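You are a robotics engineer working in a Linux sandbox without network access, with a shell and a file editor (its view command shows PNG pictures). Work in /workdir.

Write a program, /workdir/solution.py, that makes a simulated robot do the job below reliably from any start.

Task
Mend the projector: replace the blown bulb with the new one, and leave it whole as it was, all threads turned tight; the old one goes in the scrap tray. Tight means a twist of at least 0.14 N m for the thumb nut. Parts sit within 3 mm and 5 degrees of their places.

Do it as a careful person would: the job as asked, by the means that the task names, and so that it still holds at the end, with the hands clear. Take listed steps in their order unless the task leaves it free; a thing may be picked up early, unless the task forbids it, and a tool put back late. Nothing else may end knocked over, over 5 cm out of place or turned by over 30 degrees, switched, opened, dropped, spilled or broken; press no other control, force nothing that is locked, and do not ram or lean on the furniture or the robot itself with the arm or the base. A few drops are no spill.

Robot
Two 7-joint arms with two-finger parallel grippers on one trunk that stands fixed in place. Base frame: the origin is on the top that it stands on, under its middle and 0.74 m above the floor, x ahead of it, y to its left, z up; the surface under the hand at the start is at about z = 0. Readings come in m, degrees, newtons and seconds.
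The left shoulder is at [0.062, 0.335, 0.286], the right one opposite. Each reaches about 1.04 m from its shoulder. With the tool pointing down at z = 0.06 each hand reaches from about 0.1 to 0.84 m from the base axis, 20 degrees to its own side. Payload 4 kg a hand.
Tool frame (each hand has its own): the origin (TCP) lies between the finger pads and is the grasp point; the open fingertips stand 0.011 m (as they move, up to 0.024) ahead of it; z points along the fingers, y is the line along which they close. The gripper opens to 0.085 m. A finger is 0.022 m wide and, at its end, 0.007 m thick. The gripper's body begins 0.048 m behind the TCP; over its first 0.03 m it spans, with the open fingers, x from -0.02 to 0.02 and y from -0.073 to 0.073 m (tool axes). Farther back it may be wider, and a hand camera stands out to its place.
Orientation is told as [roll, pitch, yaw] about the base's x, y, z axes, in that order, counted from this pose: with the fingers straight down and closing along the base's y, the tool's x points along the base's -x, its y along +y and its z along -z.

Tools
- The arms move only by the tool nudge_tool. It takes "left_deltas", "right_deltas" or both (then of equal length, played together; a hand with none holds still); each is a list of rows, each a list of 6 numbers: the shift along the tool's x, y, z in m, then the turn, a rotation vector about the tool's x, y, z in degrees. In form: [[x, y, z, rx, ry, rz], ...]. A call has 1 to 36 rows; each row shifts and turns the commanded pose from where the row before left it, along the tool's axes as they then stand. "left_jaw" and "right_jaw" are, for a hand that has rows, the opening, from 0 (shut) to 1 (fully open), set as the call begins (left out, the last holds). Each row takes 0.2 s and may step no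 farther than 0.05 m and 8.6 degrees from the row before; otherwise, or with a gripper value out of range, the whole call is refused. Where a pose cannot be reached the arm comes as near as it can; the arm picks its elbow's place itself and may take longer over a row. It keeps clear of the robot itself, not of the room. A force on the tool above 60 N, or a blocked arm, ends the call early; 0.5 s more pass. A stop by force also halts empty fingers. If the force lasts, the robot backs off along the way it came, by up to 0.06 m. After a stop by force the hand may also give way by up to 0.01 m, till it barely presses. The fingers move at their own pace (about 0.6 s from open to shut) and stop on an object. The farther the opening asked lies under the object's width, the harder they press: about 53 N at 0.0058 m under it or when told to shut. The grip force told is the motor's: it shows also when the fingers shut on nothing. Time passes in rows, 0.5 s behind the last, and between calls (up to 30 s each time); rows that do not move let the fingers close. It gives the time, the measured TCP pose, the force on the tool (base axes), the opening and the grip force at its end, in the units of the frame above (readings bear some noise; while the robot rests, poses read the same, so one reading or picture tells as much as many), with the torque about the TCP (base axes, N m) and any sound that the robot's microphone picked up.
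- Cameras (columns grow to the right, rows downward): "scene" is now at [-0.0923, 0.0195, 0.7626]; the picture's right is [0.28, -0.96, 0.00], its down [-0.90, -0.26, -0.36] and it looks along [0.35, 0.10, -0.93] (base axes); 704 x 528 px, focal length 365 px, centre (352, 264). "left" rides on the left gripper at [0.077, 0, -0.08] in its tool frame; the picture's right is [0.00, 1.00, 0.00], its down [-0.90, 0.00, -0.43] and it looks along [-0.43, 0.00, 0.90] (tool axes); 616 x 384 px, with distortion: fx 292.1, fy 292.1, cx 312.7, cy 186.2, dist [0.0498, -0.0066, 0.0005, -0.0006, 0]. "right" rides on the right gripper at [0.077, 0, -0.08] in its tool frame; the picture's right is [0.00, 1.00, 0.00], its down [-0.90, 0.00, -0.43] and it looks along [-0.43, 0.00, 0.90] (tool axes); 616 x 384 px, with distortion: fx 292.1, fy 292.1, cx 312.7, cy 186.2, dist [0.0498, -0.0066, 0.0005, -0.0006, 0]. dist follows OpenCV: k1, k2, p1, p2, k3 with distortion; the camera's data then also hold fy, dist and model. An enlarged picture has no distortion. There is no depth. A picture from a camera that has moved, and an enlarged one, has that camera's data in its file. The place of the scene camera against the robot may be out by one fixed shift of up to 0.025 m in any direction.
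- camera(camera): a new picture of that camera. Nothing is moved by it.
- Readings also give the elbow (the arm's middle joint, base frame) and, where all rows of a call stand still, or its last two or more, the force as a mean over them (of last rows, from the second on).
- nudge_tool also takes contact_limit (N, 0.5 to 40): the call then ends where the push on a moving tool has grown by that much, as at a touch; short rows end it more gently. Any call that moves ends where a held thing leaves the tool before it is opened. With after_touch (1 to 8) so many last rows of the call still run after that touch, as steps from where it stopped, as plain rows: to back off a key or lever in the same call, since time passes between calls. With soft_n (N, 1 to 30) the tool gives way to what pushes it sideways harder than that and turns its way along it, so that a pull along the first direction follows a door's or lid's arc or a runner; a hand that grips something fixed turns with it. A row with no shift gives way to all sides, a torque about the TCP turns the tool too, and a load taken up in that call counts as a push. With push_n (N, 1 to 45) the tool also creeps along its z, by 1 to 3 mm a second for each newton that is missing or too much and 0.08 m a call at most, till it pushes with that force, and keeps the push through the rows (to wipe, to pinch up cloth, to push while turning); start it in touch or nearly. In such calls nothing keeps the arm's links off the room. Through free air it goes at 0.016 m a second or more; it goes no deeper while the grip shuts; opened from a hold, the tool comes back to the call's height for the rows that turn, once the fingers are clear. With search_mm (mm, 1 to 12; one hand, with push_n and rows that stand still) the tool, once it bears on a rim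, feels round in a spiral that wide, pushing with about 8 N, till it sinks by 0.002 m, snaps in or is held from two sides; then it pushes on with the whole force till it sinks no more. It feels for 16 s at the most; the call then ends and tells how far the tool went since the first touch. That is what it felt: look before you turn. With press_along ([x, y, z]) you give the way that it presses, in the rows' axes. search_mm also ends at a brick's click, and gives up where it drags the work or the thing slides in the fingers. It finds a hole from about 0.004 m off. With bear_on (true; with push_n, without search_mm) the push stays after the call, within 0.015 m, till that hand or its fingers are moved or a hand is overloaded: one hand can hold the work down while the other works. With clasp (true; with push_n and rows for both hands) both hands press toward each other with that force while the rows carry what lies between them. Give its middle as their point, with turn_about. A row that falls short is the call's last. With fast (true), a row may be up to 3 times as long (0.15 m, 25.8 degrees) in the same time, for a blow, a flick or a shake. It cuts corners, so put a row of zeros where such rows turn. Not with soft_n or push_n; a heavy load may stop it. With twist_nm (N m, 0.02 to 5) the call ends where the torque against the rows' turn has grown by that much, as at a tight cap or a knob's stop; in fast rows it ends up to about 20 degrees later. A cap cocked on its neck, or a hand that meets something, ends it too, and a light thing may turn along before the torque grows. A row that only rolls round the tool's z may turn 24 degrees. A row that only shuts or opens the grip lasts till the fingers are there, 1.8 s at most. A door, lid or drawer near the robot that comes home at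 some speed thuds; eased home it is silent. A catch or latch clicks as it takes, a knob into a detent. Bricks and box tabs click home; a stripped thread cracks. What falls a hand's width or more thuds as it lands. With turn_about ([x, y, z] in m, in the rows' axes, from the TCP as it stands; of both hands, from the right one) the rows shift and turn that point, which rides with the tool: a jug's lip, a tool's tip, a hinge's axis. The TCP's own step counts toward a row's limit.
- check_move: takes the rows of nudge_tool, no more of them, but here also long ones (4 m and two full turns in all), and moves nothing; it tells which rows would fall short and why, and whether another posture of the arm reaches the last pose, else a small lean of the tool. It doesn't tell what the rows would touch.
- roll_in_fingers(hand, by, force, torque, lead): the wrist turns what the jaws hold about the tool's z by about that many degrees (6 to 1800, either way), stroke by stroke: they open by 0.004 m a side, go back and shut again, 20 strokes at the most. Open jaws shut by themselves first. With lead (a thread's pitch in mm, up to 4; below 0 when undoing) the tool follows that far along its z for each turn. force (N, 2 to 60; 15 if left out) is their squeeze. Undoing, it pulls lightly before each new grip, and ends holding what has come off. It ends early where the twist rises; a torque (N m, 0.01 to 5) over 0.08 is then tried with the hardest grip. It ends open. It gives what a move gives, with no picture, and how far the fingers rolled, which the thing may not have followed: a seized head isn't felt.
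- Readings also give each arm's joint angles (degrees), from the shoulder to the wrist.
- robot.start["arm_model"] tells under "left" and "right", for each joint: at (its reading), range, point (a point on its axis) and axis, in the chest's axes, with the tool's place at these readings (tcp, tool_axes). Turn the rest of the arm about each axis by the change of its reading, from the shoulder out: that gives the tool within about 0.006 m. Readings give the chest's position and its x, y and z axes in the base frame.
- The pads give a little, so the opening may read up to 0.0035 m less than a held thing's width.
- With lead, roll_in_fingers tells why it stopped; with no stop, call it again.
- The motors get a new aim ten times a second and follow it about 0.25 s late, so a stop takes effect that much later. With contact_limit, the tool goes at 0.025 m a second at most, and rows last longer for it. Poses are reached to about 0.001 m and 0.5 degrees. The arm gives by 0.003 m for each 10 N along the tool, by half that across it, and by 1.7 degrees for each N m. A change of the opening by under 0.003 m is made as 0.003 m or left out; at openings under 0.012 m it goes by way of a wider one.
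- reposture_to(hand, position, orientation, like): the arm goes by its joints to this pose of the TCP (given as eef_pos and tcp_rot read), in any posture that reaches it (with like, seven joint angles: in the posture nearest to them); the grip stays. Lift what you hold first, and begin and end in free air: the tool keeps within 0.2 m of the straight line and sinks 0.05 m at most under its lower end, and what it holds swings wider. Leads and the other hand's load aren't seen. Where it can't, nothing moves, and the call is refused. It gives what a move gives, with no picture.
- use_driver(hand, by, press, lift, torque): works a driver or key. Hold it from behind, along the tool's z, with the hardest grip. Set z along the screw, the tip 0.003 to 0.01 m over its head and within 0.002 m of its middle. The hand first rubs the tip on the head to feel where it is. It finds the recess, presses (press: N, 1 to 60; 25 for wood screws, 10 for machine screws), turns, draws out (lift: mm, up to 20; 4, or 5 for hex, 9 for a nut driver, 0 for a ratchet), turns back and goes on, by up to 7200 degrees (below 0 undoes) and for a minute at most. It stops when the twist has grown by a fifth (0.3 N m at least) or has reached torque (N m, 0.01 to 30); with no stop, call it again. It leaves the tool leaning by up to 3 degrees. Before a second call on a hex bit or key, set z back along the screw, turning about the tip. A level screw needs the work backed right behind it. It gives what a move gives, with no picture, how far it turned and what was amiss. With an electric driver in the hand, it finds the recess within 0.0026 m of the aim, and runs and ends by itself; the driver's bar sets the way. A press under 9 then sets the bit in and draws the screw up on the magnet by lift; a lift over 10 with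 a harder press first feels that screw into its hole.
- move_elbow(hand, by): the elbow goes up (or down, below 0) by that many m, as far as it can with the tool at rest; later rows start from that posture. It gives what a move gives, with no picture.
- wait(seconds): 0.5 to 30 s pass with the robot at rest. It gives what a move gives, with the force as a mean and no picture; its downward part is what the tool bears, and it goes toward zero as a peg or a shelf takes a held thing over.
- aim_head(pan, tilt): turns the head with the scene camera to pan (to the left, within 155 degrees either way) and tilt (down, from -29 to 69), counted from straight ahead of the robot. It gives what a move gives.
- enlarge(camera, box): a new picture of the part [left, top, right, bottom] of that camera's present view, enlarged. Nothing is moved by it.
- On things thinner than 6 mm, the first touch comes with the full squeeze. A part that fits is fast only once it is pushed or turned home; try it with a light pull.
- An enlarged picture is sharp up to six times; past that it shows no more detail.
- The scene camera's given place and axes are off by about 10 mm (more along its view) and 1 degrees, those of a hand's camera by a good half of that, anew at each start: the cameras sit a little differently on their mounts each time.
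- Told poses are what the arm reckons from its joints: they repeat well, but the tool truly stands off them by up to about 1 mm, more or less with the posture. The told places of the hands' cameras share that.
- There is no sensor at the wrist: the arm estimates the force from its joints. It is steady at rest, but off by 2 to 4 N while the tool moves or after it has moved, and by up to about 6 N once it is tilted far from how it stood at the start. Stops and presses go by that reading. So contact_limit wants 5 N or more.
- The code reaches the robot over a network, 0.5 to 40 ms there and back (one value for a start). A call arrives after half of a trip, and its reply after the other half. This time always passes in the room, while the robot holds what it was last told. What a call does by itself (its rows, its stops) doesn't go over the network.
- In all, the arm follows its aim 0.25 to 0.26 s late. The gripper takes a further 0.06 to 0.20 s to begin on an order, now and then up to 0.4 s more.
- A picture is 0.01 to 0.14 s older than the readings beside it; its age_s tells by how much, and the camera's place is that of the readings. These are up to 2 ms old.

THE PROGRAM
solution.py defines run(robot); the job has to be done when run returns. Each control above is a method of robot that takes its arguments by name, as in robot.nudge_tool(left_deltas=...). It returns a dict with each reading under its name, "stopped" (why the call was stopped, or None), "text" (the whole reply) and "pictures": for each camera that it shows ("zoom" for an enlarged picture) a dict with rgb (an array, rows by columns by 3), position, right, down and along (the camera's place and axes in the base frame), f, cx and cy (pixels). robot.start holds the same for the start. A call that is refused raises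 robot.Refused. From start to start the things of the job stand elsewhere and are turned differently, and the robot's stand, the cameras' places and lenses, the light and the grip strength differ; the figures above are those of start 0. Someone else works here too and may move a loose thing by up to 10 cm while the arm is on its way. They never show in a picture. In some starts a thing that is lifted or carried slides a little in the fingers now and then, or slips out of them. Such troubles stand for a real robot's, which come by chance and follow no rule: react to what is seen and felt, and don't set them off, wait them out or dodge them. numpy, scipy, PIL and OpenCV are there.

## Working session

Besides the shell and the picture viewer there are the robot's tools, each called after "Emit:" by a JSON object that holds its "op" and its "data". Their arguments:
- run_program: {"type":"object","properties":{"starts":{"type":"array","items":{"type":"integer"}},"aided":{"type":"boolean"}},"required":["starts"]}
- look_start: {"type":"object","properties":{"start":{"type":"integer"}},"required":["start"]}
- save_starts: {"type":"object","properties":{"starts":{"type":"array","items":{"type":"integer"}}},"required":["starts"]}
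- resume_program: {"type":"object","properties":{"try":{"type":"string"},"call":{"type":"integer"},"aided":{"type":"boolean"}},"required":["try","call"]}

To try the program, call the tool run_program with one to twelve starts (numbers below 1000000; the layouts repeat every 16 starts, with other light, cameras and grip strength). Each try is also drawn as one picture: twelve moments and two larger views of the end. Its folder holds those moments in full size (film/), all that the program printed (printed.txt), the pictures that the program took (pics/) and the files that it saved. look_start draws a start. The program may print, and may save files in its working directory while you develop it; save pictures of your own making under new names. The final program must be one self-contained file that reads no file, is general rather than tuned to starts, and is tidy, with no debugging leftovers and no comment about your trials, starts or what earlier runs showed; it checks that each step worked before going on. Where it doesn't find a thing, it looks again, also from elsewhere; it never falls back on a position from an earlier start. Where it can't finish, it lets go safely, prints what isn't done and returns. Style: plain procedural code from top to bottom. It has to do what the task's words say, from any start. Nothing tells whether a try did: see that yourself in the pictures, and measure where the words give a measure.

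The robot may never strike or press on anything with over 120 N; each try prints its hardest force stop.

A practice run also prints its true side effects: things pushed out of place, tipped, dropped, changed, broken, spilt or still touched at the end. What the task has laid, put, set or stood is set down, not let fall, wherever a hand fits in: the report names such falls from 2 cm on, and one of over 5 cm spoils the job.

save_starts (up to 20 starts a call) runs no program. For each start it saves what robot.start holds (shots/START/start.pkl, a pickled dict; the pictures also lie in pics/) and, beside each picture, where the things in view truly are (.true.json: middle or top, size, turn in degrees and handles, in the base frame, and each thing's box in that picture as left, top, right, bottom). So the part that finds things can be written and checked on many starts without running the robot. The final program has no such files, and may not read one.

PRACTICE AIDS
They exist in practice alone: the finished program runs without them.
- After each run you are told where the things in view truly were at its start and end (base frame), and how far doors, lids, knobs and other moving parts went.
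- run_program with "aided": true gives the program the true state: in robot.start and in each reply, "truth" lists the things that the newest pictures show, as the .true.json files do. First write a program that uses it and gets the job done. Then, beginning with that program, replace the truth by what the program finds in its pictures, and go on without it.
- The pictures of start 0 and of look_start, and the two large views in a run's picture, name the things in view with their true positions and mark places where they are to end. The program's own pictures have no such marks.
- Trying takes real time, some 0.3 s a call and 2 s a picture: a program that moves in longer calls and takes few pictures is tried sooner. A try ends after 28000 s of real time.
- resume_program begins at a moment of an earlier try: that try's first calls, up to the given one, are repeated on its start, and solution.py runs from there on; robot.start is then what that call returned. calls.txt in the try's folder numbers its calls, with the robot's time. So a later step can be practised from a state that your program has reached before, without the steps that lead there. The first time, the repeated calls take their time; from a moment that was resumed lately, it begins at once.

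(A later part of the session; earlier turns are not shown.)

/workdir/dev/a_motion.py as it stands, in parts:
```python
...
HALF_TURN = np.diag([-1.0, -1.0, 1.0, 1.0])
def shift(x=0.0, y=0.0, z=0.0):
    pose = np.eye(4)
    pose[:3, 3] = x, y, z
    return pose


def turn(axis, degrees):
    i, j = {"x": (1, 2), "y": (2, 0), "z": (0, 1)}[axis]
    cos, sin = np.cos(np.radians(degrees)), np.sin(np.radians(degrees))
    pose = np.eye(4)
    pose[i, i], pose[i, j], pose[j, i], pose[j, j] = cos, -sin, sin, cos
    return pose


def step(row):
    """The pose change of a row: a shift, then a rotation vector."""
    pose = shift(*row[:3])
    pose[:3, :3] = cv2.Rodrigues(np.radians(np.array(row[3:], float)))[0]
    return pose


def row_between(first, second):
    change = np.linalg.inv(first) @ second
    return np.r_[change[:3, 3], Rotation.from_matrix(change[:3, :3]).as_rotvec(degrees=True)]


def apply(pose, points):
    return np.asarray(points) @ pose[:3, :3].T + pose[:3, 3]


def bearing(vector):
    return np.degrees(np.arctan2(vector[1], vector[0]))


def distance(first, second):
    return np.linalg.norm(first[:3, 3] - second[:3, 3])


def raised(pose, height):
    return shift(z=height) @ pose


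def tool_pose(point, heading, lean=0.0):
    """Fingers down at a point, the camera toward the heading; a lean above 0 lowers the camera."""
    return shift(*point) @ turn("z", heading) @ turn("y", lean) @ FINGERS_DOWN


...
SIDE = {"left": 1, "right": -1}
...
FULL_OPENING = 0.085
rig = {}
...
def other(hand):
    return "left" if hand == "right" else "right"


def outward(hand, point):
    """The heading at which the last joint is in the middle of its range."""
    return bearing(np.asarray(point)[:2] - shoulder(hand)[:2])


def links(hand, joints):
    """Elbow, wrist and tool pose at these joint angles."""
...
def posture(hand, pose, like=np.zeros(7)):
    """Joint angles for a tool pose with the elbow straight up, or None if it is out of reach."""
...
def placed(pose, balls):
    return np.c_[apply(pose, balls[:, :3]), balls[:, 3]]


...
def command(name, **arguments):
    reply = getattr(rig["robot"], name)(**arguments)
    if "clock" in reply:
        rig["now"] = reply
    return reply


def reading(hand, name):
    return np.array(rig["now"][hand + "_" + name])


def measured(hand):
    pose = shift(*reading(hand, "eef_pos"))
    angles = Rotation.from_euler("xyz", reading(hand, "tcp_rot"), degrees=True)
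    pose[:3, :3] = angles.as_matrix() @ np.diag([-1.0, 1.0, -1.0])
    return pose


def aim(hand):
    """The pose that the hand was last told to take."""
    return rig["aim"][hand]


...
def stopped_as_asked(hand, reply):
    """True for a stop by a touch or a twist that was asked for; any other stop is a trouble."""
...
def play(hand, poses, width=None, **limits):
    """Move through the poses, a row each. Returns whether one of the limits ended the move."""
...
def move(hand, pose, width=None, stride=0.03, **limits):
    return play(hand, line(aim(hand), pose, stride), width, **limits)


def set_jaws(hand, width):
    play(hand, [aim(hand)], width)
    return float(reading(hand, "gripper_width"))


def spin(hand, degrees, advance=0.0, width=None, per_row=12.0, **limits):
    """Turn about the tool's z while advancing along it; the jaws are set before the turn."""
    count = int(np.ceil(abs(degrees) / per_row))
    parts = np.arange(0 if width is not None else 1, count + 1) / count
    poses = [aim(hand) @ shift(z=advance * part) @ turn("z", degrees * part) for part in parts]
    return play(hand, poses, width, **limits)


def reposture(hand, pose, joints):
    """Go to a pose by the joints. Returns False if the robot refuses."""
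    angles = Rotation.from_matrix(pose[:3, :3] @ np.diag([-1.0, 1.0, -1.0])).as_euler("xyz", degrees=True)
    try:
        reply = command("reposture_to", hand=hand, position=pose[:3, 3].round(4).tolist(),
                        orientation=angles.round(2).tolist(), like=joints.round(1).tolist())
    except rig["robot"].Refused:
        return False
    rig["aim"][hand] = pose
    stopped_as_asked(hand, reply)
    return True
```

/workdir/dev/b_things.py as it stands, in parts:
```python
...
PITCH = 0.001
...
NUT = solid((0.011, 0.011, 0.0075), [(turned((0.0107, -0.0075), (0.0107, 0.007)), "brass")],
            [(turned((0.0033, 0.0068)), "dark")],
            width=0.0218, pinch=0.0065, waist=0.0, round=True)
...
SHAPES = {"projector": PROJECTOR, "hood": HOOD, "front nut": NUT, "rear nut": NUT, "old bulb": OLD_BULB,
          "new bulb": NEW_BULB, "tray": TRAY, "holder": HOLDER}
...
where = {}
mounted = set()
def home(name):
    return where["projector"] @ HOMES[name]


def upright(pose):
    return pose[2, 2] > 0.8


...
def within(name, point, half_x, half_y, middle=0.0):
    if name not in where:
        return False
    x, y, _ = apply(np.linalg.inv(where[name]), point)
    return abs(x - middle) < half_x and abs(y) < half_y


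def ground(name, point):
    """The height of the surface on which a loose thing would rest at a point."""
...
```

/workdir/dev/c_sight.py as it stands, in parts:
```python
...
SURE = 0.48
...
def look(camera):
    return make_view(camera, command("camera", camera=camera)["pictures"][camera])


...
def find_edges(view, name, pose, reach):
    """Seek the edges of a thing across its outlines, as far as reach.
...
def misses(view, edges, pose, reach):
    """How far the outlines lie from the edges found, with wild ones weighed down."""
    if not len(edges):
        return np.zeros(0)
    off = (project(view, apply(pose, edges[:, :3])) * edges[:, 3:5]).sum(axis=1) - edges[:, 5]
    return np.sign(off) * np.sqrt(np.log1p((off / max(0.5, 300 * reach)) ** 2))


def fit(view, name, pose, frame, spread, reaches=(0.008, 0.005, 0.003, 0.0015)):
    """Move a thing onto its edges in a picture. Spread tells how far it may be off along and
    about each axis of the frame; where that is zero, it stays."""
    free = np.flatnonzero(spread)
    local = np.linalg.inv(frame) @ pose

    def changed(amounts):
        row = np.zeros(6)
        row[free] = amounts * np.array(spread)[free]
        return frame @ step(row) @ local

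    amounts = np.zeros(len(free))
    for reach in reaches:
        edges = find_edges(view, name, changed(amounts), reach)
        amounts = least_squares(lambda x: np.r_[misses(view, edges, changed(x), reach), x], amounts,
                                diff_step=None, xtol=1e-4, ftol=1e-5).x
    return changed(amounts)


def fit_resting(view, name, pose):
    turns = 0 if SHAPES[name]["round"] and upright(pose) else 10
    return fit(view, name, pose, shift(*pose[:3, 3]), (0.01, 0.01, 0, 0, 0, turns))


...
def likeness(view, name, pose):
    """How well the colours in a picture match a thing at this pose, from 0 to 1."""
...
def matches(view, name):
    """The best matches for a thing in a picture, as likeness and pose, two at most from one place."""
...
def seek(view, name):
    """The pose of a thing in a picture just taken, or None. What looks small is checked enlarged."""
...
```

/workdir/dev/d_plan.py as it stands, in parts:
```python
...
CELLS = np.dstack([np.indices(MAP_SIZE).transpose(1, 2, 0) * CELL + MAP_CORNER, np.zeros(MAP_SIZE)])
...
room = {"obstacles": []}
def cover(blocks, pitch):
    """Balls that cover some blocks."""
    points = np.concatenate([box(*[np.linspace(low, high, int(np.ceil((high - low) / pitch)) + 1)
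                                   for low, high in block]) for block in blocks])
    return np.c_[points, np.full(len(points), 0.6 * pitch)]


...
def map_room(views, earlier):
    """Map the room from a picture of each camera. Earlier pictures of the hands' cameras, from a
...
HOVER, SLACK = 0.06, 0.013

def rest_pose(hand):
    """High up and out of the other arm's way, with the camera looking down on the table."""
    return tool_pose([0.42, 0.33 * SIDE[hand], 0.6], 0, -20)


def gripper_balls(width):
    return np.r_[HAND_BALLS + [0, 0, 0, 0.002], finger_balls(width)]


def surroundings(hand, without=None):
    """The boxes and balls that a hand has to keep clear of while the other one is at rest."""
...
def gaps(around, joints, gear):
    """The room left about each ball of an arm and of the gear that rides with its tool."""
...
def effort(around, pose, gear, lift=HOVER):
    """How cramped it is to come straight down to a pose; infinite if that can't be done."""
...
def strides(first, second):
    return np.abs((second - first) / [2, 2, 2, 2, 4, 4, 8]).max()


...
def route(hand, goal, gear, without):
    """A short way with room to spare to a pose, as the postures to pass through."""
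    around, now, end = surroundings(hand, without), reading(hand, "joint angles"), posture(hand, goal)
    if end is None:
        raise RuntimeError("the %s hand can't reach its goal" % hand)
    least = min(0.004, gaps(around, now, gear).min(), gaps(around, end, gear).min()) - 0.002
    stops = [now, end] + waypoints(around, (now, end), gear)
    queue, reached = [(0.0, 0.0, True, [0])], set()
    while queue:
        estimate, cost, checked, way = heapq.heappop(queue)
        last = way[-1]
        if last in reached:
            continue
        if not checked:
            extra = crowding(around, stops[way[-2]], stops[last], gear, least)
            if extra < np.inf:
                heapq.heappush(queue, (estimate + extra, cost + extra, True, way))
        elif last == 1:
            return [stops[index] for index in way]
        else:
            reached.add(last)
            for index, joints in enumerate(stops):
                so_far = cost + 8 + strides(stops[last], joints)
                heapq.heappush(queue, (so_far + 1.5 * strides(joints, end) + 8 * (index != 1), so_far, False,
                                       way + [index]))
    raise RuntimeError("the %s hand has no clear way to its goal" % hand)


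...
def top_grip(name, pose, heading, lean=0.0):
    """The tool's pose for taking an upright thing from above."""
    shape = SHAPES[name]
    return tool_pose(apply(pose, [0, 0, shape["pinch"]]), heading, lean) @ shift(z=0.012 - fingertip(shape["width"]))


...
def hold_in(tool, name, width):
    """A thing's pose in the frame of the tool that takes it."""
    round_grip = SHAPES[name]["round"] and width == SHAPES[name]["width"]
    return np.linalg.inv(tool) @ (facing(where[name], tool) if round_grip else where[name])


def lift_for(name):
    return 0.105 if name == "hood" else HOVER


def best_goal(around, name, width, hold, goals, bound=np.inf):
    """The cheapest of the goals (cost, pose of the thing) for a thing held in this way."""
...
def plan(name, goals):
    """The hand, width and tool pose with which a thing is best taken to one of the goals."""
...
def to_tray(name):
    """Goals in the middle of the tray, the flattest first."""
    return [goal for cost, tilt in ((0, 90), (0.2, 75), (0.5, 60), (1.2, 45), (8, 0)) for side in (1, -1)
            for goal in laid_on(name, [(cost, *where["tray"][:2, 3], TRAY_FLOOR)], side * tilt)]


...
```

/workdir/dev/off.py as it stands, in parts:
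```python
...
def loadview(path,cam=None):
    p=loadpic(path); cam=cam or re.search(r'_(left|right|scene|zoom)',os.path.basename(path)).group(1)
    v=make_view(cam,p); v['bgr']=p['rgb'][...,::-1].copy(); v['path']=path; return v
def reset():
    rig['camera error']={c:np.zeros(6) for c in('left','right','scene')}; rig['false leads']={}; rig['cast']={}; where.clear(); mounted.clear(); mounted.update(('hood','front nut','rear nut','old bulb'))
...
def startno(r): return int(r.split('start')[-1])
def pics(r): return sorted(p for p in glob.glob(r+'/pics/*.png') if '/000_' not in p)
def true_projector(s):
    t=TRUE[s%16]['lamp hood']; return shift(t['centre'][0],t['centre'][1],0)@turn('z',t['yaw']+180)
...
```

View /workdir/pics/t9.png

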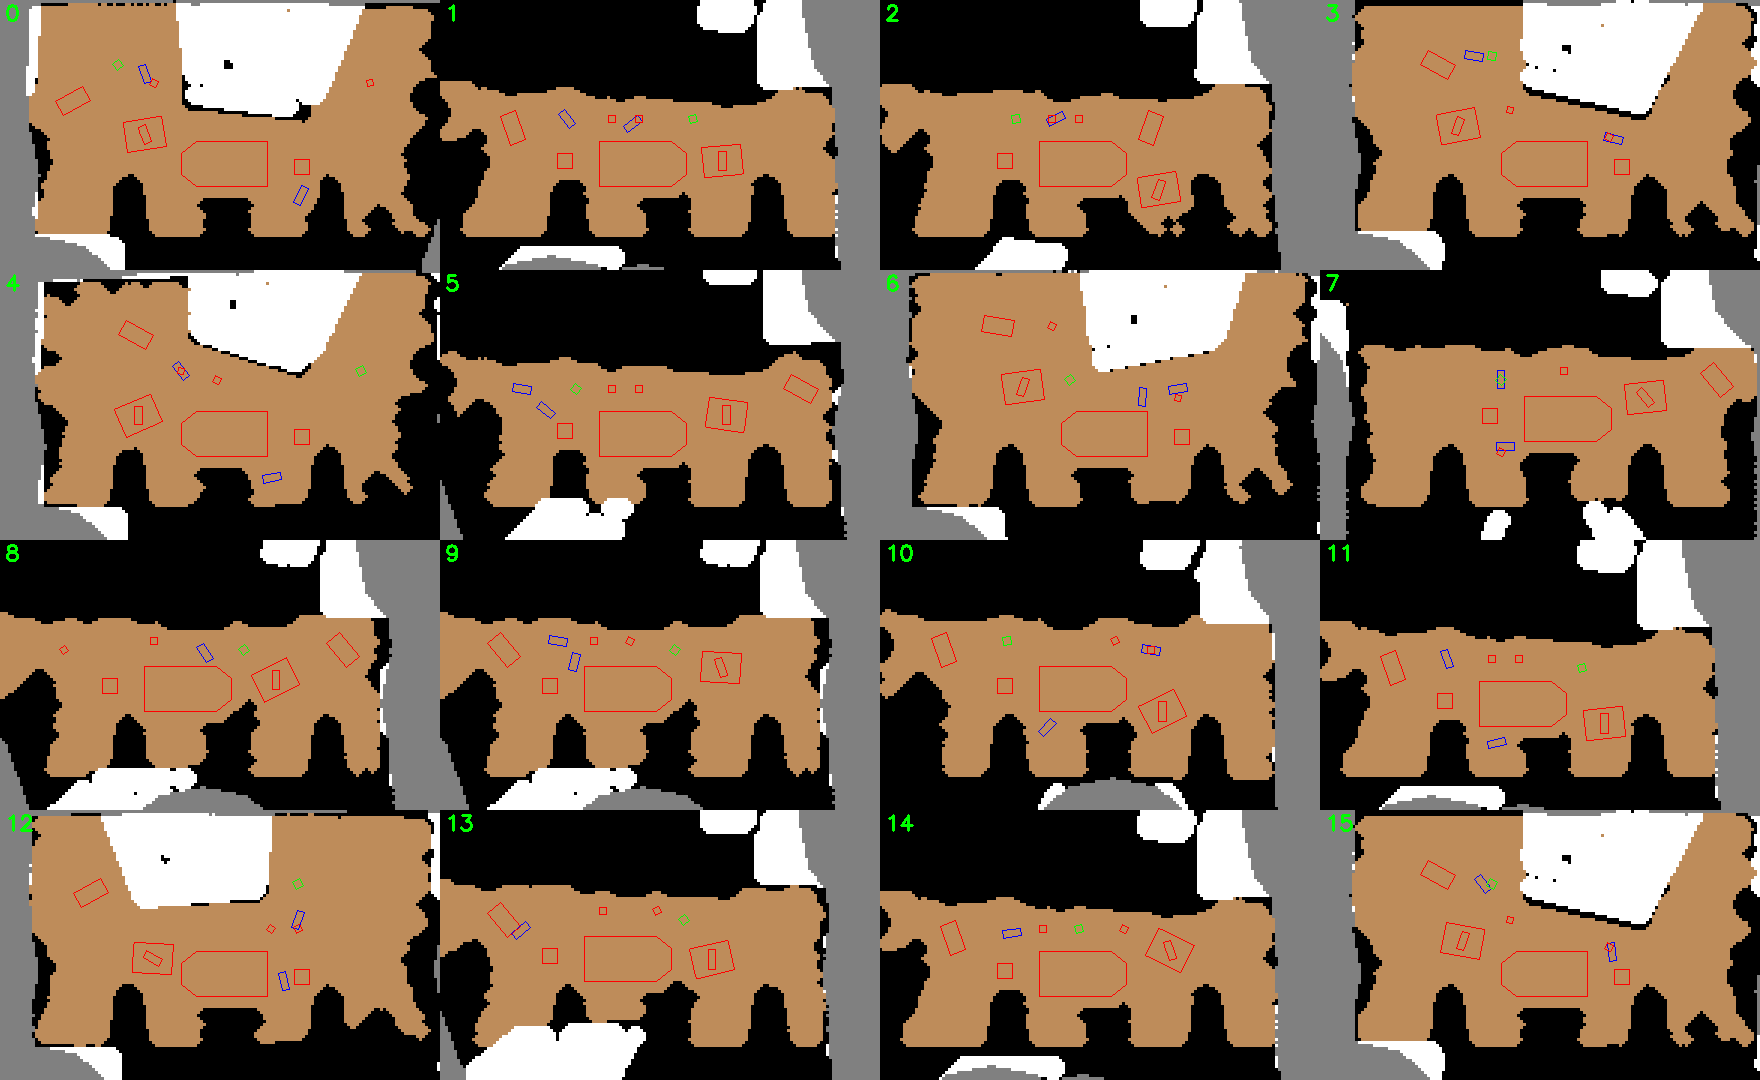

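```bash
cd /workdir; cat > dev/e_job.py <<'E'


# ----------------------------------------------------------------------------- going places


def travel(hand, pose, without=None):
    """Take a hand, with what it holds, through free air to a pose; the other one goes to rest first."""
    if rig["hand"] != hand:
        retire()
        rig["hand"] = hand
        set_projector(rig["projector by"].get(hand, where["projector"]))
    gear, load = gripper_balls(float(reading(hand, "gripper_width"))), rig["load"]
    if load:
        without = load["name"]
        gear = np.r_[gear, placed(load["hold"], cover(SHAPES[without]["blocks"], 0.025))]
    try:
        stops = route(hand, pose, gear, without)
        for first, second in zip(stops, stops[1:]):
            for joints in np.linspace(first, second, int(strides(first, second) / 30) + 2)[1:]:
                reposture(hand, links(hand, joints)[2], joints)
    except (NoWay, rig["robot"].Refused):
        rig["failed postures"][hand].append(posture(hand, pose))
        raise


def retire():
    if rig["hand"]:
        travel(rig["hand"], rest_pose(rig["hand"]))
        rig["hand"] = None


def true_up(hand, pose, width=None):
    """A short move to a pose, reckoned from where the hand is and not from where it was sent."""
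    rig["aim"][hand] = measured(hand)
    move(hand, pose, width)


def feel_down(hand, height, force, stride):
    """Go straight down to a height. Returns how far above it a touch stopped the hand, or None."""
    goal = raised(aim(hand), height - aim(hand)[2, 3])
    if not move(hand, goal, stride=stride, contact_limit=force):
        return None
    return aim(hand)[2, 3] - height


def heard(sound):
    return sound in rig["now"]["text"]


# ----------------------------------------------------------------------------- looking about


def set_projector(pose):
    where["projector"] = pose
    where.update({name: home(name) for name in mounted})


def survey():
    """Find the things and map the room from the poses of rest."""
    retire()
    earlier = {}
    for hand in SIDE:
        behind = shift(-0.05) @ rest_pose(hand)
        reposture(hand, behind, posture(hand, behind))
        earlier[hand] = look(hand)
        move(hand, rest_pose(hand))
    command("aim_head", pan=0, tilt=69)
    views = {camera: look(camera) for camera in ("left", "right", "scene")}
    where.clear()
    for name in ("projector", "tray", "holder", "new bulb"):
        nearest_first = sorted(views.values(), key=lambda view: view["camera"] == "scene")
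        pose = next((pose for pose in (seek(view, name) for view in nearest_first) if pose is not None), None)
        if pose is not None:
            where[name] = pose
        if "projector" not in where:
            raise RuntimeError("the projector isn't in sight")
    set_projector(where["projector"])
    seen = seek(views["scene"], "projector")
    if seen is not None:
        rig["camera error"]["scene"][:3] += (where["projector"] - seen)[:3, 3] @ views["scene"]["mount"][:3, :3]
    map_room(views, earlier)


def calibrate(hand):
    """Look at the projector from all round, to learn how a hand's camera sits and where that hand finds it."""
    around, gear, views = surroundings(hand), gripper_balls(FULL_OPENING), []
    for swing, along, height in ((120, 1, 0.235), (40, -1, 0.3), (-40, 1, 0.3), (-120, -1, 0.235)):
        point = apply(where["projector"], [0.045 * along, 0, height])
        poses = [tool_pose(point, outward(hand, point) + swing + more) for more in (0, 25, -25)]
        pose = min(poses, key=lambda pose: effort(around, pose, gear))
        if effort(around, pose, gear) < np.inf:
            travel(hand, pose)
            views.append(look(hand))
    found = [matches(view, "projector") for view in views]
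    found = [best[0][1] for best in found if best and best[0][0] > SURE]
    if len(found) < 3:
        raise RuntimeError("the %s hand has too few views of the projector" % hand)
    middle = np.median([row_between(found[0], pose) for pose in found], axis=0)
    rig["projector by"][hand] = fit_camera(views, "projector", found[0] @ step(middle))
    set_projector(rig["projector by"][hand])


def viewpoints(near):
    """Fresh pictures from ever more places, beginning near a point."""
    if rig["hand"]:
        yield look(rig["hand"])
    points = CELLS[5::20, 10::20][room["free"][5::20, 10::20] > 0] + [0, 0, 0.25]
    points = [np.r_[near[:2], 0.25]] + sorted(points, key=lambda point: np.linalg.norm(point[:2] - near[:2]))
    for count, point in enumerate(points):
        if count == 1:
            yield from (look(camera) for camera in ("scene", other(rig["hand"] or "left")))
        hands = [rig["load"]["hand"]] if rig["load"] else SIDE
        around = {hand: surroundings(hand) for hand in hands}
        cost, hand, heading = min(
            (effort(around[hand], tool_pose(point, heading), gripper_balls(FULL_OPENING), 0)
             + (hand != rig["hand"]), hand, heading) for hand in hands for heading in range(0, 360, 45))
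        if cost < 5:
            travel(hand, tool_pose(point, heading))
            yield look(hand)
    if not rig["load"]:
        retire()
    for pan in (60, 130, -130, -60, 0):
        command("aim_head", pan=pan, tilt=69)
        yield look("scene")


def find(name):
    """Search for a thing whose place isn't known."""
    if name in where:
        return
    for view in viewpoints(rig["last seen"].get(name, where["projector"])[:3, 3]):
        pose = seek(view, name)
        if pose is not None:
            where[name] = pose
            return
    rig["false leads"].pop(name, None)
    raise RuntimeError("the %s can't be found" % name)


def lose(name, pose):
    where.pop(name, None)
    rig["last seen"][name] = pose


def sight_projector(view):
    """Follow the projector if it has been moved."""
    before = where["projector"]
    pose = fit(view, "projector", before, before, (0.005, 0.005, 0, 0, 0, 2))
    if likeness(view, "projector", pose) < SURE / 2:
        pose = seek(view, "projector")
    if pose is None:
        pose = seek(look("scene"), "projector")
    if pose is not None and np.abs(row_between(before, pose) / [0.002, 0.002, 1, 1, 1, 2]).max() > 1:
        change = pose @ np.linalg.inv(before)
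        rig["projector by"] = {hand: change @ seen for hand, seen in rig["projector by"].items()}
        set_projector(pose)


def sight(view, name):
    """Take a thing's place afresh from a near picture. Returns how it has moved."""
    before = where[name]
    if name in mounted:
        sight_projector(view)
        return where[name] @ np.linalg.inv(before)
    pose = fit_resting(view, name, before)
    score, pose = max([(likeness(view, name, pose) + 0.05, pose)] + matches(view, name), key=lambda x: x[0])
    if score < SURE:
        lose(name, before)
        rig["false leads"].setdefault(name, []).append(before)
        raise RuntimeError("the %s isn't where it was" % name)
    if not SHAPES[name]["round"] and pose[:3, 0] @ before[:3, 0] < 0:
        pose = pose @ HALF_TURN
    elif SHAPES[name]["round"] and upright(pose) and upright(before):
        pose = shift(*(pose - before)[:3, 3]) @ before
    where[name] = pose
    return pose @ np.linalg.inv(before)


# ----------------------------------------------------------------------------- taking and setting down

SQUEEZE = 0.006


def reach(name, choose):
    """Bring the open fingers round a thing, in the way (hand, width, tool pose) that choose gives."""
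    for _ in range(5):
        find(name)
        hand, width, tool = choose()
        travel(hand, raised(tool, HOVER))
        set_jaws(hand, width + SLACK)
        goal = sight(look(hand), name) @ tool
        if distance(goal, tool) < 0.012 and np.linalg.norm(row_between(goal, tool)[3:]) < 10:
            break
    else:
        raise RuntimeError("the %s doesn't stay in its place" % name)
    true_up(hand, raised(goal, HOVER))
    short = feel_down(hand, goal[2, 3], 10, 0.01)
    if short is not None and short > 0.003:
        raise RuntimeError("the fingers met something %.0f mm above the %s" % (1000 * short, name))
    true_up(hand, goal)
    return hand, width


def grasp(hand, name, width, squeeze=SQUEEZE):
    opening = set_jaws(hand, width - squeeze)
    if not -0.0045 < opening - width < 0.003:
        raise RuntimeError("the fingers closed to %.1f mm on the %s" % (1000 * opening, name))


def lift(hand, name, width):
    """Take up what the fingers grip; from here on it is the hand's load."""
    rig["load"] = {"name": name, "hand": hand, "width": width, "hold": hold_in(measured(hand), name, width)}
    mounted.discard(name)
    lose(name, where[name])
    if move(hand, raised(aim(hand), 0.015), stride=0.005, contact_limit=15):
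        raise RuntimeError("the %s sticks" % name)
    move(hand, raised(aim(hand), lift_for(name) - 0.015), stride=0.015)
    check_load()


def check_load():
    load = rig["load"]
    if reading(load["hand"], "gripper_width") < load["width"] - 0.0045:
        raise RuntimeError("the %s has slipped out" % load["name"])


def pick_up(name, goals):
    hand, width = reach(name, lambda: plan(name, goals(name)))
    grasp(hand, name, width)
    lift(hand, name, width)


def bring(goals):
    """Carry the load to above the best of its goals. Returns the goal and a picture from there."""
    load = rig["load"]
    name, hand = load["name"], load["hand"]
    _, goal = best_goal(surroundings(hand, name), name, load["width"], load["hold"], goals(name))
    if goal is None:
        raise RuntimeError("there is no room to put the %s down" % name)
    travel(hand, raised(goal @ np.linalg.inv(load["hold"]), lift_for(name)))
    check_load()
    return goal, look(hand)


def lower(goal, view):
    """Lower the load to its goal till it touches. Returns how far above the goal it came to rest."""
    load = rig["load"]
    name, hand = load["name"], load["hand"]
    load["hold"] = hold_seen(view, load)
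    tool = goal @ np.linalg.inv(load["hold"])
    true_up(hand, raised(tool, lift_for(name)))
    if feel_down(hand, tool[2, 3] + 0.015, 8, 0.005 if name == "hood" else 0.01) is None:
        true_up(hand, raised(tool, 0.015))
        feel_down(hand, tool[2, 3] - 0.008, 6, 0.002)
    check_load()
    return measured(hand)[2, 3] - tool[2, 3]


def hold_seen(view, load):
    return load["hold"]


def let_go(pose):
    """Open the fingers and rise clear; the load is now at this pose."""
    load, rig["load"] = rig["load"], None
    where[load["name"]] = pose
    set_jaws(load["hand"], load["width"] + SLACK)
    move(load["hand"], raised(aim(load["hand"]), HOVER), stride=0.015)


def at_rest(name, pose):
    """The pose in which a thing comes to rest when it is let go at this one."""
    x, y, z = pose[:3, 3]
    radius, _, half = SHAPES[name]["half"]
    level = ground(name, (x, y, z))
    if pose[2, 2] > 0.95:
        return shift(x, y, level + half) @ turn("z", bearing(pose[:3, 0]))
    return shift(x, y, level + radius) @ turn("z", bearing(pose[:3, 2])) @ turn("y", 90)


def set_on_table():
    name, hand = rig["load"]["name"], rig["load"]["hand"]
    goal, view = bring(to_table)
    if lower(goal, view) > 0.012:
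        rig["bad spots"].append(goal[:2, 3])
        raise RuntimeError("something is in the way of the %s on the table" % name)
    let_go(at_rest(name, goal))
    sight(look(hand), name)


def stand_up(name):
    """See to it that a part stands upright on the table, where a hand can take it from above."""
    for _ in range(5):
        find(name)
        if upright(where[name]):
            return
        pick_up(name, to_table)
        set_on_table()
    raise RuntimeError("the %s won't stand" % name)


# ----------------------------------------------------------------------------- the nuts

THREAD = 0.006


def nut_grip(name, heading):
    return top_grip(name, raised(home(name), rig["rise"][name]), heading)


def turning_room(name):
    """The hand with the widest room to turn a nut, and the two headings at the ends of that room."""
    gear, options = gripper_balls(NUT["width"] + 0.009), []
    for hand in SIDE:
        around = surroundings(hand, name)
        headings = outward(hand, home(name)[:3, 3]) + np.arange(-150, 151, 10)
        costs = np.array([effort(around, nut_grip(name, heading), gear) for heading in headings])
        for first, count in itertools.product(range(len(headings)), (21, 17, 13, 9, 5)):
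            arc = costs[first:first + count]
            if len(arc) == count:
                options.append((arc.max() + 40 / count + 0.3 * (hand != rig["hand"]), hand,
                                headings[first], headings[first + count - 1]))
    cost, hand, low, high = min(options)
    if cost == np.inf:
        raise RuntimeError("no hand has room to turn the " + name)
    return hand, low, high


def reach_nut(name, sign):
    """Bring the open fingers round a nut, wound back for a stroke; returns the hand and the stroke."""
    hand, low, high = turning_room(name)
    reach(name, lambda: (hand, NUT["width"], nut_grip(name, (low + high) / 2)))
    spin(hand, -sign * (high - low) / 2, width=NUT["width"] + 0.009)
    return hand, sign * (high - low)


def wind_back(hand, name, stroke):
    spin(hand, -stroke, width=NUT["width"] + 0.009)
    true_up(hand, nut_grip(name, bearing(aim(hand)[:3, 0])))


def comes_off(hand):
    """Pull lightly at what the fingers grip, to feel whether it follows."""
    start, before = aim(hand), measured(hand)[2, 3]
    move(hand, raised(start, 0.003))
    follows = measured(hand)[2, 3] - before > 0.002
    move(hand, start)
    return follows


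def take_nut_off(name):
    if name not in mounted:
        return
    hand, stroke = reach_nut(name, -1)
    turned_by = rig["rise"][name] / PITCH * 360
    while turned_by < 4000:
        grasp(hand, name, NUT["width"], squeeze=NUT["width"])
        rise = min(rig["rise"][name] - stroke / 360 * PITCH, THREAD)
        spin(hand, stroke, advance=rig["rise"][name] - rise)
        rig["rise"][name], turned_by = rise, turned_by - stroke
        if turned_by > 2100 and comes_off(hand):
            spin(hand, -stroke / 2 * 0 - 5)
            where[name] = raised(home(name), THREAD)
            lift(hand, name, NUT["width"])
            set_on_table()
            return
        wind_back(hand, name, stroke)
    raise RuntimeError("the %s doesn't come off" % name)


def twist_felt(hand):
    twists = []
    for _ in range(4):
        command("wait", seconds=0.5)
        twists.append(reading(hand, "moment")[2])
    return np.mean(twists)


def tighten(name):
    """Run a nut down with a soft grip, which slips once it is seated, then pull it tight with a hard one."""
    hand, stroke = reach_nut(name, 1)
    turned_by = (THREAD - rig["rise"][name]) / PITCH * 360
    while turned_by < 4500:
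        grasp(hand, name, NUT["width"], squeeze=0.004)
        rise = max(rig["rise"][name] - stroke / 360 * PITCH, 0)
        move(hand, raised(aim(hand), -0.001))
        spin(hand, stroke, advance=rig["rise"][name] - rise)
        rig["rise"][name], turned_by = rise, turned_by + stroke
        wind_back(hand, name, stroke)
        if turned_by > 2300:
            grasp(hand, name, NUT["width"], squeeze=NUT["width"])
            for count in range(1, 9):
                spin(hand, 4)
                if twist_felt(hand) > 0.26:
                    set_jaws(hand, NUT["width"] + SLACK)
                    move(hand, raised(aim(hand), HOVER), stride=0.015)
                    return
            wind_back(hand, name, 4 * count)
    raise RuntimeError("the %s doesn't get tight" % name)


# ----------------------------------------------------------------------------- the hood and the bulbs


def take_hood_off(name):
    if name in mounted:
        pick_up(name, to_table)
        set_on_table()


def in_tray(name):
    return name in where and within("tray", where[name][:3, 3], 0.058, 0.043) and where[name][2, 3] < 0.028


def scrap(name):
    """Pull the old bulb out of its socket, or take it from wherever it lies, and lay it in the tray."""
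    find("tray")
    find(name)
    if in_tray(name):
        return
    hand, width = reach(name, lambda: plan(name, to_tray(name)))
    grasp(hand, name, width, squeeze=width)
    if name in mounted:
        start, hold = aim(hand), hold_in(measured(hand), name, width)
        for height in np.arange(0.004, 0.025, 0.004):
            move(hand, raised(start, height), stride=0.002)
            if heard("pop") or measured(hand)[2, 3] - start[2, 3] > 0.008:
                break
        where[name] = measured(hand) @ hold
    lift(hand, name, width)
    for _ in range(4):
        goal, view = bring(to_tray)
        moved = sight(view, "tray") @ goal
        if distance(moved, goal) < 0.012:
            break
    if lower(moved, view) > 0.012:
        raise RuntimeError("the %s met something above the tray" % name)
    let_go(at_rest(name, moved))
    sight(look(hand), name)
    if not in_tray(name):
        raise RuntimeError("the %s isn't in the tray" % name)


def feel_for_hole(hand, force):
    down = aim(hand)[:3, :3].T @ [0, 0, -1]
    play(hand, [aim(hand)], push_n=force, search_mm=4, press_along=down.round(3).tolist())
    rig["aim"][hand] = measured(hand)


def press_home(hand, width):
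    """Press the bulb down till it snaps in, then try it with a light pull."""
    set_jaws(hand, 0)
    start = aim(hand)
    for depth in np.arange(0.003, 0.03, 0.003):
        move(hand, raised(start, -depth))
        if heard("snap") or reading(hand, "wrist_force")[2] > 46:
            break
    move(hand, raised(aim(hand), -0.001))
    move(hand, raised(aim(hand), depth + 0.001))
    if comes_off(hand):
        raise RuntimeError("the bulb hasn't snapped in")


def put_on(name):
    """Put a part in its place on the projector."""
    if name in mounted:
        return
    stand_up(name)
    pick_up(name, to_projector)
    hand, width = rig["load"]["hand"], rig["load"]["width"]
    goal, view = bring(to_projector)
    before = where["projector"]
    sight_projector(view)
    goal = where["projector"] @ np.linalg.inv(before) @ goal
    if distance(where["projector"], before) > 0.01:
        goal, view = bring(to_projector)
    if SHAPES[name] is NUT:
        goal, rig["rise"][name] = raised(goal, THREAD), THREAD
    above = lower(goal, view)
    if above > (0.0025 if SHAPES[name] is NUT else 0.005):
        feel_for_hole(hand, 8)
        above = (measured(hand) @ rig["load"]["hold"])[2, 3] - goal[2, 3]
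        if above > (0.0025 if SHAPES[name] is NUT else 0.005):
            raise RuntimeError("the %s stands %.0f mm proud of its place" % (name, 1000 * above))
    if name == "new bulb":
        press_home(hand, width)
    let_go(home(name))
    mounted.add(name)


# ----------------------------------------------------------------------------- the job


def recover():
    """After a trouble: rise clear, and set down what the hand still holds."""
    hand, load = rig["hand"], rig["load"]
    if hand is None:
        return
    command("wait", seconds=1.0)
    rig["aim"][hand] = measured(hand)
    opening = float(reading(hand, "gripper_width"))
    if load and opening < load["width"] - 0.0045:
        lose(load["name"], measured(hand))
        rig["load"] = load = None
    if not load and reading(hand, "grasp_force") > 5:
        set_jaws(hand, opening + SLACK)
    around, gear = surroundings(hand), gripper_balls(opening)
    for _ in range(6):
        higher = raised(aim(hand), 0.02)
        if gaps(around, reading(hand, "joint angles"), gear).min() > 0.06 or posture(hand, higher) is None:
            break
        move(hand, higher, stride=0.01)
    if load:
        set_on_table()


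def attempt(action, *arguments):
    """Carry out a step, beginning it anew after each trouble. Returns whether it got done."""
    for count in range(8):
        try:
            if count:
                recover()
            action(*arguments)
            return True
        except (RuntimeError, rig["robot"].Refused) as trouble:
            print("Trouble:", trouble)
    return False


STEPS = [
    ("find the projector", survey),
    ("set the left camera", calibrate, "left"),
    ("set the right camera", calibrate, "right"),
    ("find the things", survey),
    ("stand the new bulb up", stand_up, "new bulb"),
    ("take the front nut off", take_nut_off, "front nut"),
    ("take the rear nut off", take_nut_off, "rear nut"),
    ("take the hood off", take_hood_off, "hood"),
    ("lay the old bulb in the tray", scrap, "old bulb"),
    ("push the new bulb in", put_on, "new bulb"),
    ("put the hood on", put_on, "hood"),
    ("put the front nut on", put_on, "front nut"),
    ("turn the front nut tight", tighten, "front nut"),
    ("put the rear nut on", put_on, "rear nut"),
    ("turn the rear nut tight", tighten, "rear nut"),
    ("take the hands away", retire)]


def run(robot):
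    rig.update({"robot": robot, "now": robot.start, "hand": None, "load": None, "cast": {}, "false leads": {},
                "last seen": {}, "projector by": {}, "bad spots": [], "rise": {"front nut": 0.0, "rear nut": 0.0},
                "failed postures": {hand: [] for hand in SIDE},
                "camera error": {camera: np.zeros(6) for camera in ("left", "right", "scene")}})
    rig["aim"] = {hand: measured(hand) for hand in SIDE}
    mounted.clear()
    mounted.update(("front nut", "rear nut", "hood", "old bulb"))
    for index, (_, action, *arguments) in enumerate(STEPS):
        if not attempt(action, *arguments):
            attempt(recover)
            attempt(retire)
            print("Not done:", "; ".join(what for what, *_ in STEPS[index:-1]))
            return
    print("The projector is mended.")
E
python - <<'E'
s=open('/workdir/dev/a_motion.py').read()
a=s.index('def reposture(')
s=s[:a]+'''def reposture(hand, pose, joints):
    angles = Rotation.from_matrix(pose[:3, :3] @ np.diag([-1.0, 1.0, -1.0])).as_euler("xyz", degrees=True)
    reply = command("reposture_to", hand=hand, position=pose[:3, 3].round(4).tolist(),
                    orientation=angles.round(2).tolist(), like=joints.round(1).tolist())
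    rig["aim"][hand] = pose
    stopped_as_asked(hand, reply)


'''
open('/workdir/dev/a_motion.py','w').write(s)
s=open('/workdir/dev/d_plan.py').read()
s=s.replace('''def rest_pose(hand):''','''class NoWay(RuntimeError):
    pass


def rest_pose(hand):''').replace('raise RuntimeError("the %s hand has no clear way','raise NoWay("the %s hand has no clear way')
open('/workdir/dev/d_plan.py','w').write(s)
s=open('/workdir/dev/c_sight.py').read()
s=s.replace('''def fit_resting(''','''def fit_camera(views, name, pose):
    """Find both how a camera sits on its mount and where a thing stands, from several of its pictures."""
    spread = np.array([0.006, 0.006, 0.006, 0.6, 0.6, 0.6, 0.05, 0.05, 20])

    def changed(amounts):
        values = amounts * spread
        rig["camera error"][views[0]["camera"]] = values[:6]
        return pose @ shift(*values[6:8]) @ turn("z", values[8])

    def all_misses(amounts, edges, reach):
        moved = changed(amounts)
        return np.concatenate([misses(view, found, moved, reach) for view, found in zip(views, edges)] + [amounts])

    amounts = np.zeros(9)
    for reach in (0.018, 0.012, 0.006, 0.003, 0.0015, 0.001):
        moved = changed(amounts)
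        edges = [find_edges(view, name, moved, reach) for view in views]
        amounts = least_squares(all_misses, amounts, args=(edges, reach), xtol=1e-4, ftol=1e-5).x
    return changed(amounts)


def fit_resting(''').replace('''amounts,
                                diff_step=None, xtol''','''amounts,
                                xtol''')
s=s.rstrip('\n')+'\n\n\n'
open('/workdir/dev/c_sight.py','w').write(s)
E
cat > dev/t17.py <<'E'
for f in ('a_motion','b_things','c_sight','d_plan','off'): exec(open(f'/workdir/dev/{f}.py').read())
cal=pickle.load(open('/workdir/dev/cal.pkl','rb'))
for r in RUNS:
    reset(); P=pics(r); [loadview(p) for p in P[:3]]
    V=[loadview(p) for p in P[3:8]]
    if len(V)<5: continue
    t=time.time(); T=true_projector(startno(r))
    found=[matches(v,'projector') for v in V]; sc=[round(f[0][0],2) if f else 0 for f in found]
    found=[b[0][1] for b in found if b and b[0][0]>SURE]
    if not found: print(r,sc); continue
    mid=np.median([row_between(found[0],p) for p in found],axis=0)
    p=fit_camera(V,'projector',found[0]@step(mid))
    c,x=cal[r]
    print(r[-8:],np.array(sc),(row_between(T,p)[[0,1,5]]*[1e3,1e3,1]).round(2),(x[6:]*[1e3,1e3,1]).round(2),((rig['camera error'][c]-x[:6])*[1e3,1e3,1e3,1,1,1]).round(1),round(time.time()-t))
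E
python dev/t17.py
```

```text
_start16 [0.75 0.74 0.77 0.8  0.81] [-0.07 -0.62 -0.37] [-0.03 -0.51 -0.  ] [ 0.1 -0.9  0.6 -0.3 -0.1  0.3] 2
2_start1 [0.7  0.76 0.69 0.68 0.67] [0.73 0.94 0.9 ] [0.78 0.86 0.01] [-1.3 -0.5  0.7 -0.1  0.4 -0.8] 1
_start18 [0.77 0.85 0.74 0.72 0.77] [-0.29 -0.06 -0.56] [-0.25 -0.1  -0.01] [ 0.4 -0.4  0.6 -0.2 -0.1  0.5] 2
2_start3 [0.77 0.84 0.82 0.81 0.84] [-0.21  1.2   0.22] [-0.17  1.2   0.  ] [-0.4 -0.6  0.4 -0.2  0.1 -0.2] 2
_start20 [0.73 0.76 0.78 0.77 0.79] [0.07 0.21 0.35] [0.08 0.33 0.01] [-0.8 -0.5  0.5 -0.2  0.2 -0.3] 2
_start21 [0.71 0.7  0.65 0.69 0.8 ] [-0.42 -0.41  0.3 ] [-0.38 -0.39  0.  ] [-0.6 -0.3  0.4 -0.1  0.2 -0.3] 2
_start22 [0.74 0.8  0.82 0.82 0.79] [-0.52 -0.38 -0.51] [-0.5  -0.29 -0.  ] [ 0.5 -0.5  0.3 -0.2 -0.2  0.4] 1
_start23 [0.76 0.76 0.72 0.74 0.84] [-1.04  0.06  0.2 ] [-0.99  0.13  0.  ] [-0.7 -0.4  0.4 -0.1  0.2 -0.2] 1
_start25 [0.75 0.78 0.69 0.71 0.83] [1.35 0.06 0.44] [1.39 0.03 0.01] [-0.7 -0.1  0.4 -0.   0.2 -0.4] 1
_start26 [0.77 0.81 0.78 0.72 0.74] [ 0.3  -0.54  0.59] [ 0.32 -0.5   0.  ] [-1.2 -0.6  0.5 -0.2  0.4 -0.5] 1
_start27 [0.76 0.84 0.75 0.72 0.78] [-0.29  0.03  0.27] [-0.28 -0.03  0.  ] [-0.5 -0.4  0.3 -0.1  0.2 -0.3] 1
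_start12 [0.73 0.75 0.78 0.81 0.78] [ 0.44  0.52 -0.36] [ 0.48  0.55 -0.  ] [ 0.3 -0.5  0.4 -0.2 -0.1  0.3] 1
_start29 [0.81 0.87 0.76 0.73 0.77] [ 1.51  0.02 -0.83] [ 1.54  0.06 -0.  ] [ 0.3 -0.8  0.4 -0.2 -0.1  0.7] 1
_start30 [0.72 0.77 0.72 0.71 0.73] [-0.36 -0.07  0.54] [-0.33 -0.04  0.  ] [-1.  -0.5  0.5 -0.2  0.3 -0.5] 1
_start31 [0.76 0.79 0.8  0.82 0.84] [ 0.45 -0.08 -0.33] [ 0.47 -0.09 -0.  ] [ 0.4 -0.4  0.3 -0.1 -0.1  0.3] 1
```

```bash
cd /workdir; cat > dev/z_hook.py <<'E'


# ---- development logging
import sys, time, traceback
LOG = open('log.txt', 'w', buffering=1)
def log(*a): print(*a, file=LOG)
np.set_printoptions(precision=4, suppress=True, linewidth=200)
PIC = [0]; TRUTH = {}
NAMES = {'hood': 'lamp hood', 'new bulb': 'new bulb', 'old bulb': 'blown', 'front nut': 'thumb nut', 'rear nut': 'thumb nut', 'tray': 'scrap tray', 'holder': 'bulb holder'}
def true_of(name, near):
    c = [t for t in TRUTH.get('now', []) if NAMES.get(name, '?') in t['name'] and 'centre' in t and not t['name'].startswith('goal')]
    return min(c, key=lambda t: np.linalg.norm(np.array(t['centre']) - near), default=None)
def compare(tag, name, pose):
    t = true_of(name, pose[:3, 3])
    if t: log('      TRUE', tag, name, 'true-mine mm', ((np.array(t['centre']) - pose[:3, 3]) * 1e3).round(1), 'yaw', t.get('yaw'), 'tilt', t.get('tilt'), 'mine yaw %.0f tilt %.0f' % (bearing(pose[:3, 0]) if upright(pose) else bearing(-pose[:3, 2]), np.degrees(np.arccos(np.clip(pose[2, 2], -1, 1)))))
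def command(name, **a):
    st = [f.name for f in traceback.extract_stack()[:-1]]
    st = st[len(st) - st[::-1].index('attempt'):] if 'attempt' in st else st[-2:]
    st = '>'.join(n for n in st if n not in ('play', 'move', '<genexpr>', 'reposture', 'wrapped'))
    try: r = getattr(rig['robot'], name)(**a)
    except rig['robot'].Refused as e:
        log('REFUSED', st, name, a if name != 'nudge_tool' else '', e); raise
    if 'clock' in r: rig['now'] = r
    if name in ('camera', 'enlarge'):
        PIC[0] += 1; TRUTH['now'] = r.get('truth') or []
        log('   pic %d %s %s %s' % (PIC[0], name, a['camera'], st))
        if rig['load']: compare('load', rig['load']['name'], measured(rig['load']['hand']) @ rig['load']['hold'])
        return r
    h = a.get('hand') or next((h for h in SIDE if h + '_deltas' in a), rig['hand'] or 'left')
    extra = [l for l in r['text'].split('\n') if not l.startswith(('left_', 'right_', 'clock', 'chest', 'head', 'left joints', 'right joints', 'stopped', 'truth'))]
    log('%6.1f %s %s %s %s F%s M%.2f w%.1f g%.0f q%s %s %s' % (r['clock'], st, h[0], (reading(h, 'eef_pos') * 1e3).round(1).tolist(), reading(h, 'tcp_rot').tolist(), reading(h, 'wrist_force').round().astype(int).tolist(), reading(h, 'moment')[2], 1e3 * reading(h, 'gripper_width'), reading(h, 'grasp_force'), reading(h, 'joint angles').round().astype(int).tolist(), ('STOP ' + r['stopped'][:110]) if r['stopped'] else '', ' ; '.join(extra)[:220]))
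    return r
def hook(fname, after):
    f = globals()[fname]
    def wrapped(*a, **k):
        r = f(*a, **k); after(r, *a, **k); return r
    globals()[fname] = wrapped
def _sight(r, view, name):
    log('      sight', name, 'moved', (row_between(np.linalg.inv(r) @ where[name], where[name]) * [1e3, 1e3, 1e3, 1, 1, 1]).round(1), 'like %.2f' % likeness(view, name, where[name])); compare('sight', name, where[name])
hook('sight', _sight)
def _seek(r, view, name):
    log('      seek', name, view['camera'], None if r is None else r[:3, 3].round(3))
    if r is not None: compare('seek', name, r)
hook('seek', _seek)
def _sp(r, view):
    p = where['projector']; q = fit(view, 'projector', p, p, (0.005, 0.005, 0, 0, 0, 2))
    log('      projector fit', (row_between(p, q)[[0, 1, 5]] * [1e3, 1e3, 1]).round(1), 'like %.2f' % likeness(view, 'projector', q))
hook('sight_projector', _sp)
hook('fit_camera', lambda r, v, *a: log('      CAL', v[0]['camera'], len(v), (rig['camera error'][v[0]['camera']] * [1e3, 1e3, 1e3, 1, 1, 1]).round(2), r[:2, 3].round(4), round(bearing(r[:3, 0]), 2)))
hook('lower', lambda r, *a: log('      LOWER', rig['load']['name'], round(r * 1e3, 1)))
hook('turning_room', lambda r, *a: log('      ARC', r))
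_attempt = attempt
def attempt(action, *a):
    log('=== STEP', action.__name__, *a)
    def wrapped(*b):
        try: return action(*b)
        except (RuntimeError, rig['robot'].Refused) as e:
            log('!!! TROUBLE', e); raise
    try: return _attempt(wrapped, *a)
    except Exception:
        log(traceback.format_exc()); print(traceback.format_exc()[-400:]); raise
E
cat > mk.sh <<'E'
#!/bin/bash
cd /workdir/dev
if [ "$1" = final ]; then cat a_motion.py b_things.py c_sight.py d_plan.py e_job.py > ../solution.py; else cat a_motion.py b_things.py c_sight.py d_plan.py e_job.py z_hook.py > ../solution.py; fi
cd ..; python -c "import solution" && python -m pyflakes solution.py 2>/dev/null; wc -l solution.py
E
chmod +x mk.sh; sed -i '/spin(hand, -stroke \/ 2 \* 0 - 5)/d' dev/e_job.py; ./mk.sh
```

```text
1642 solution.py
```

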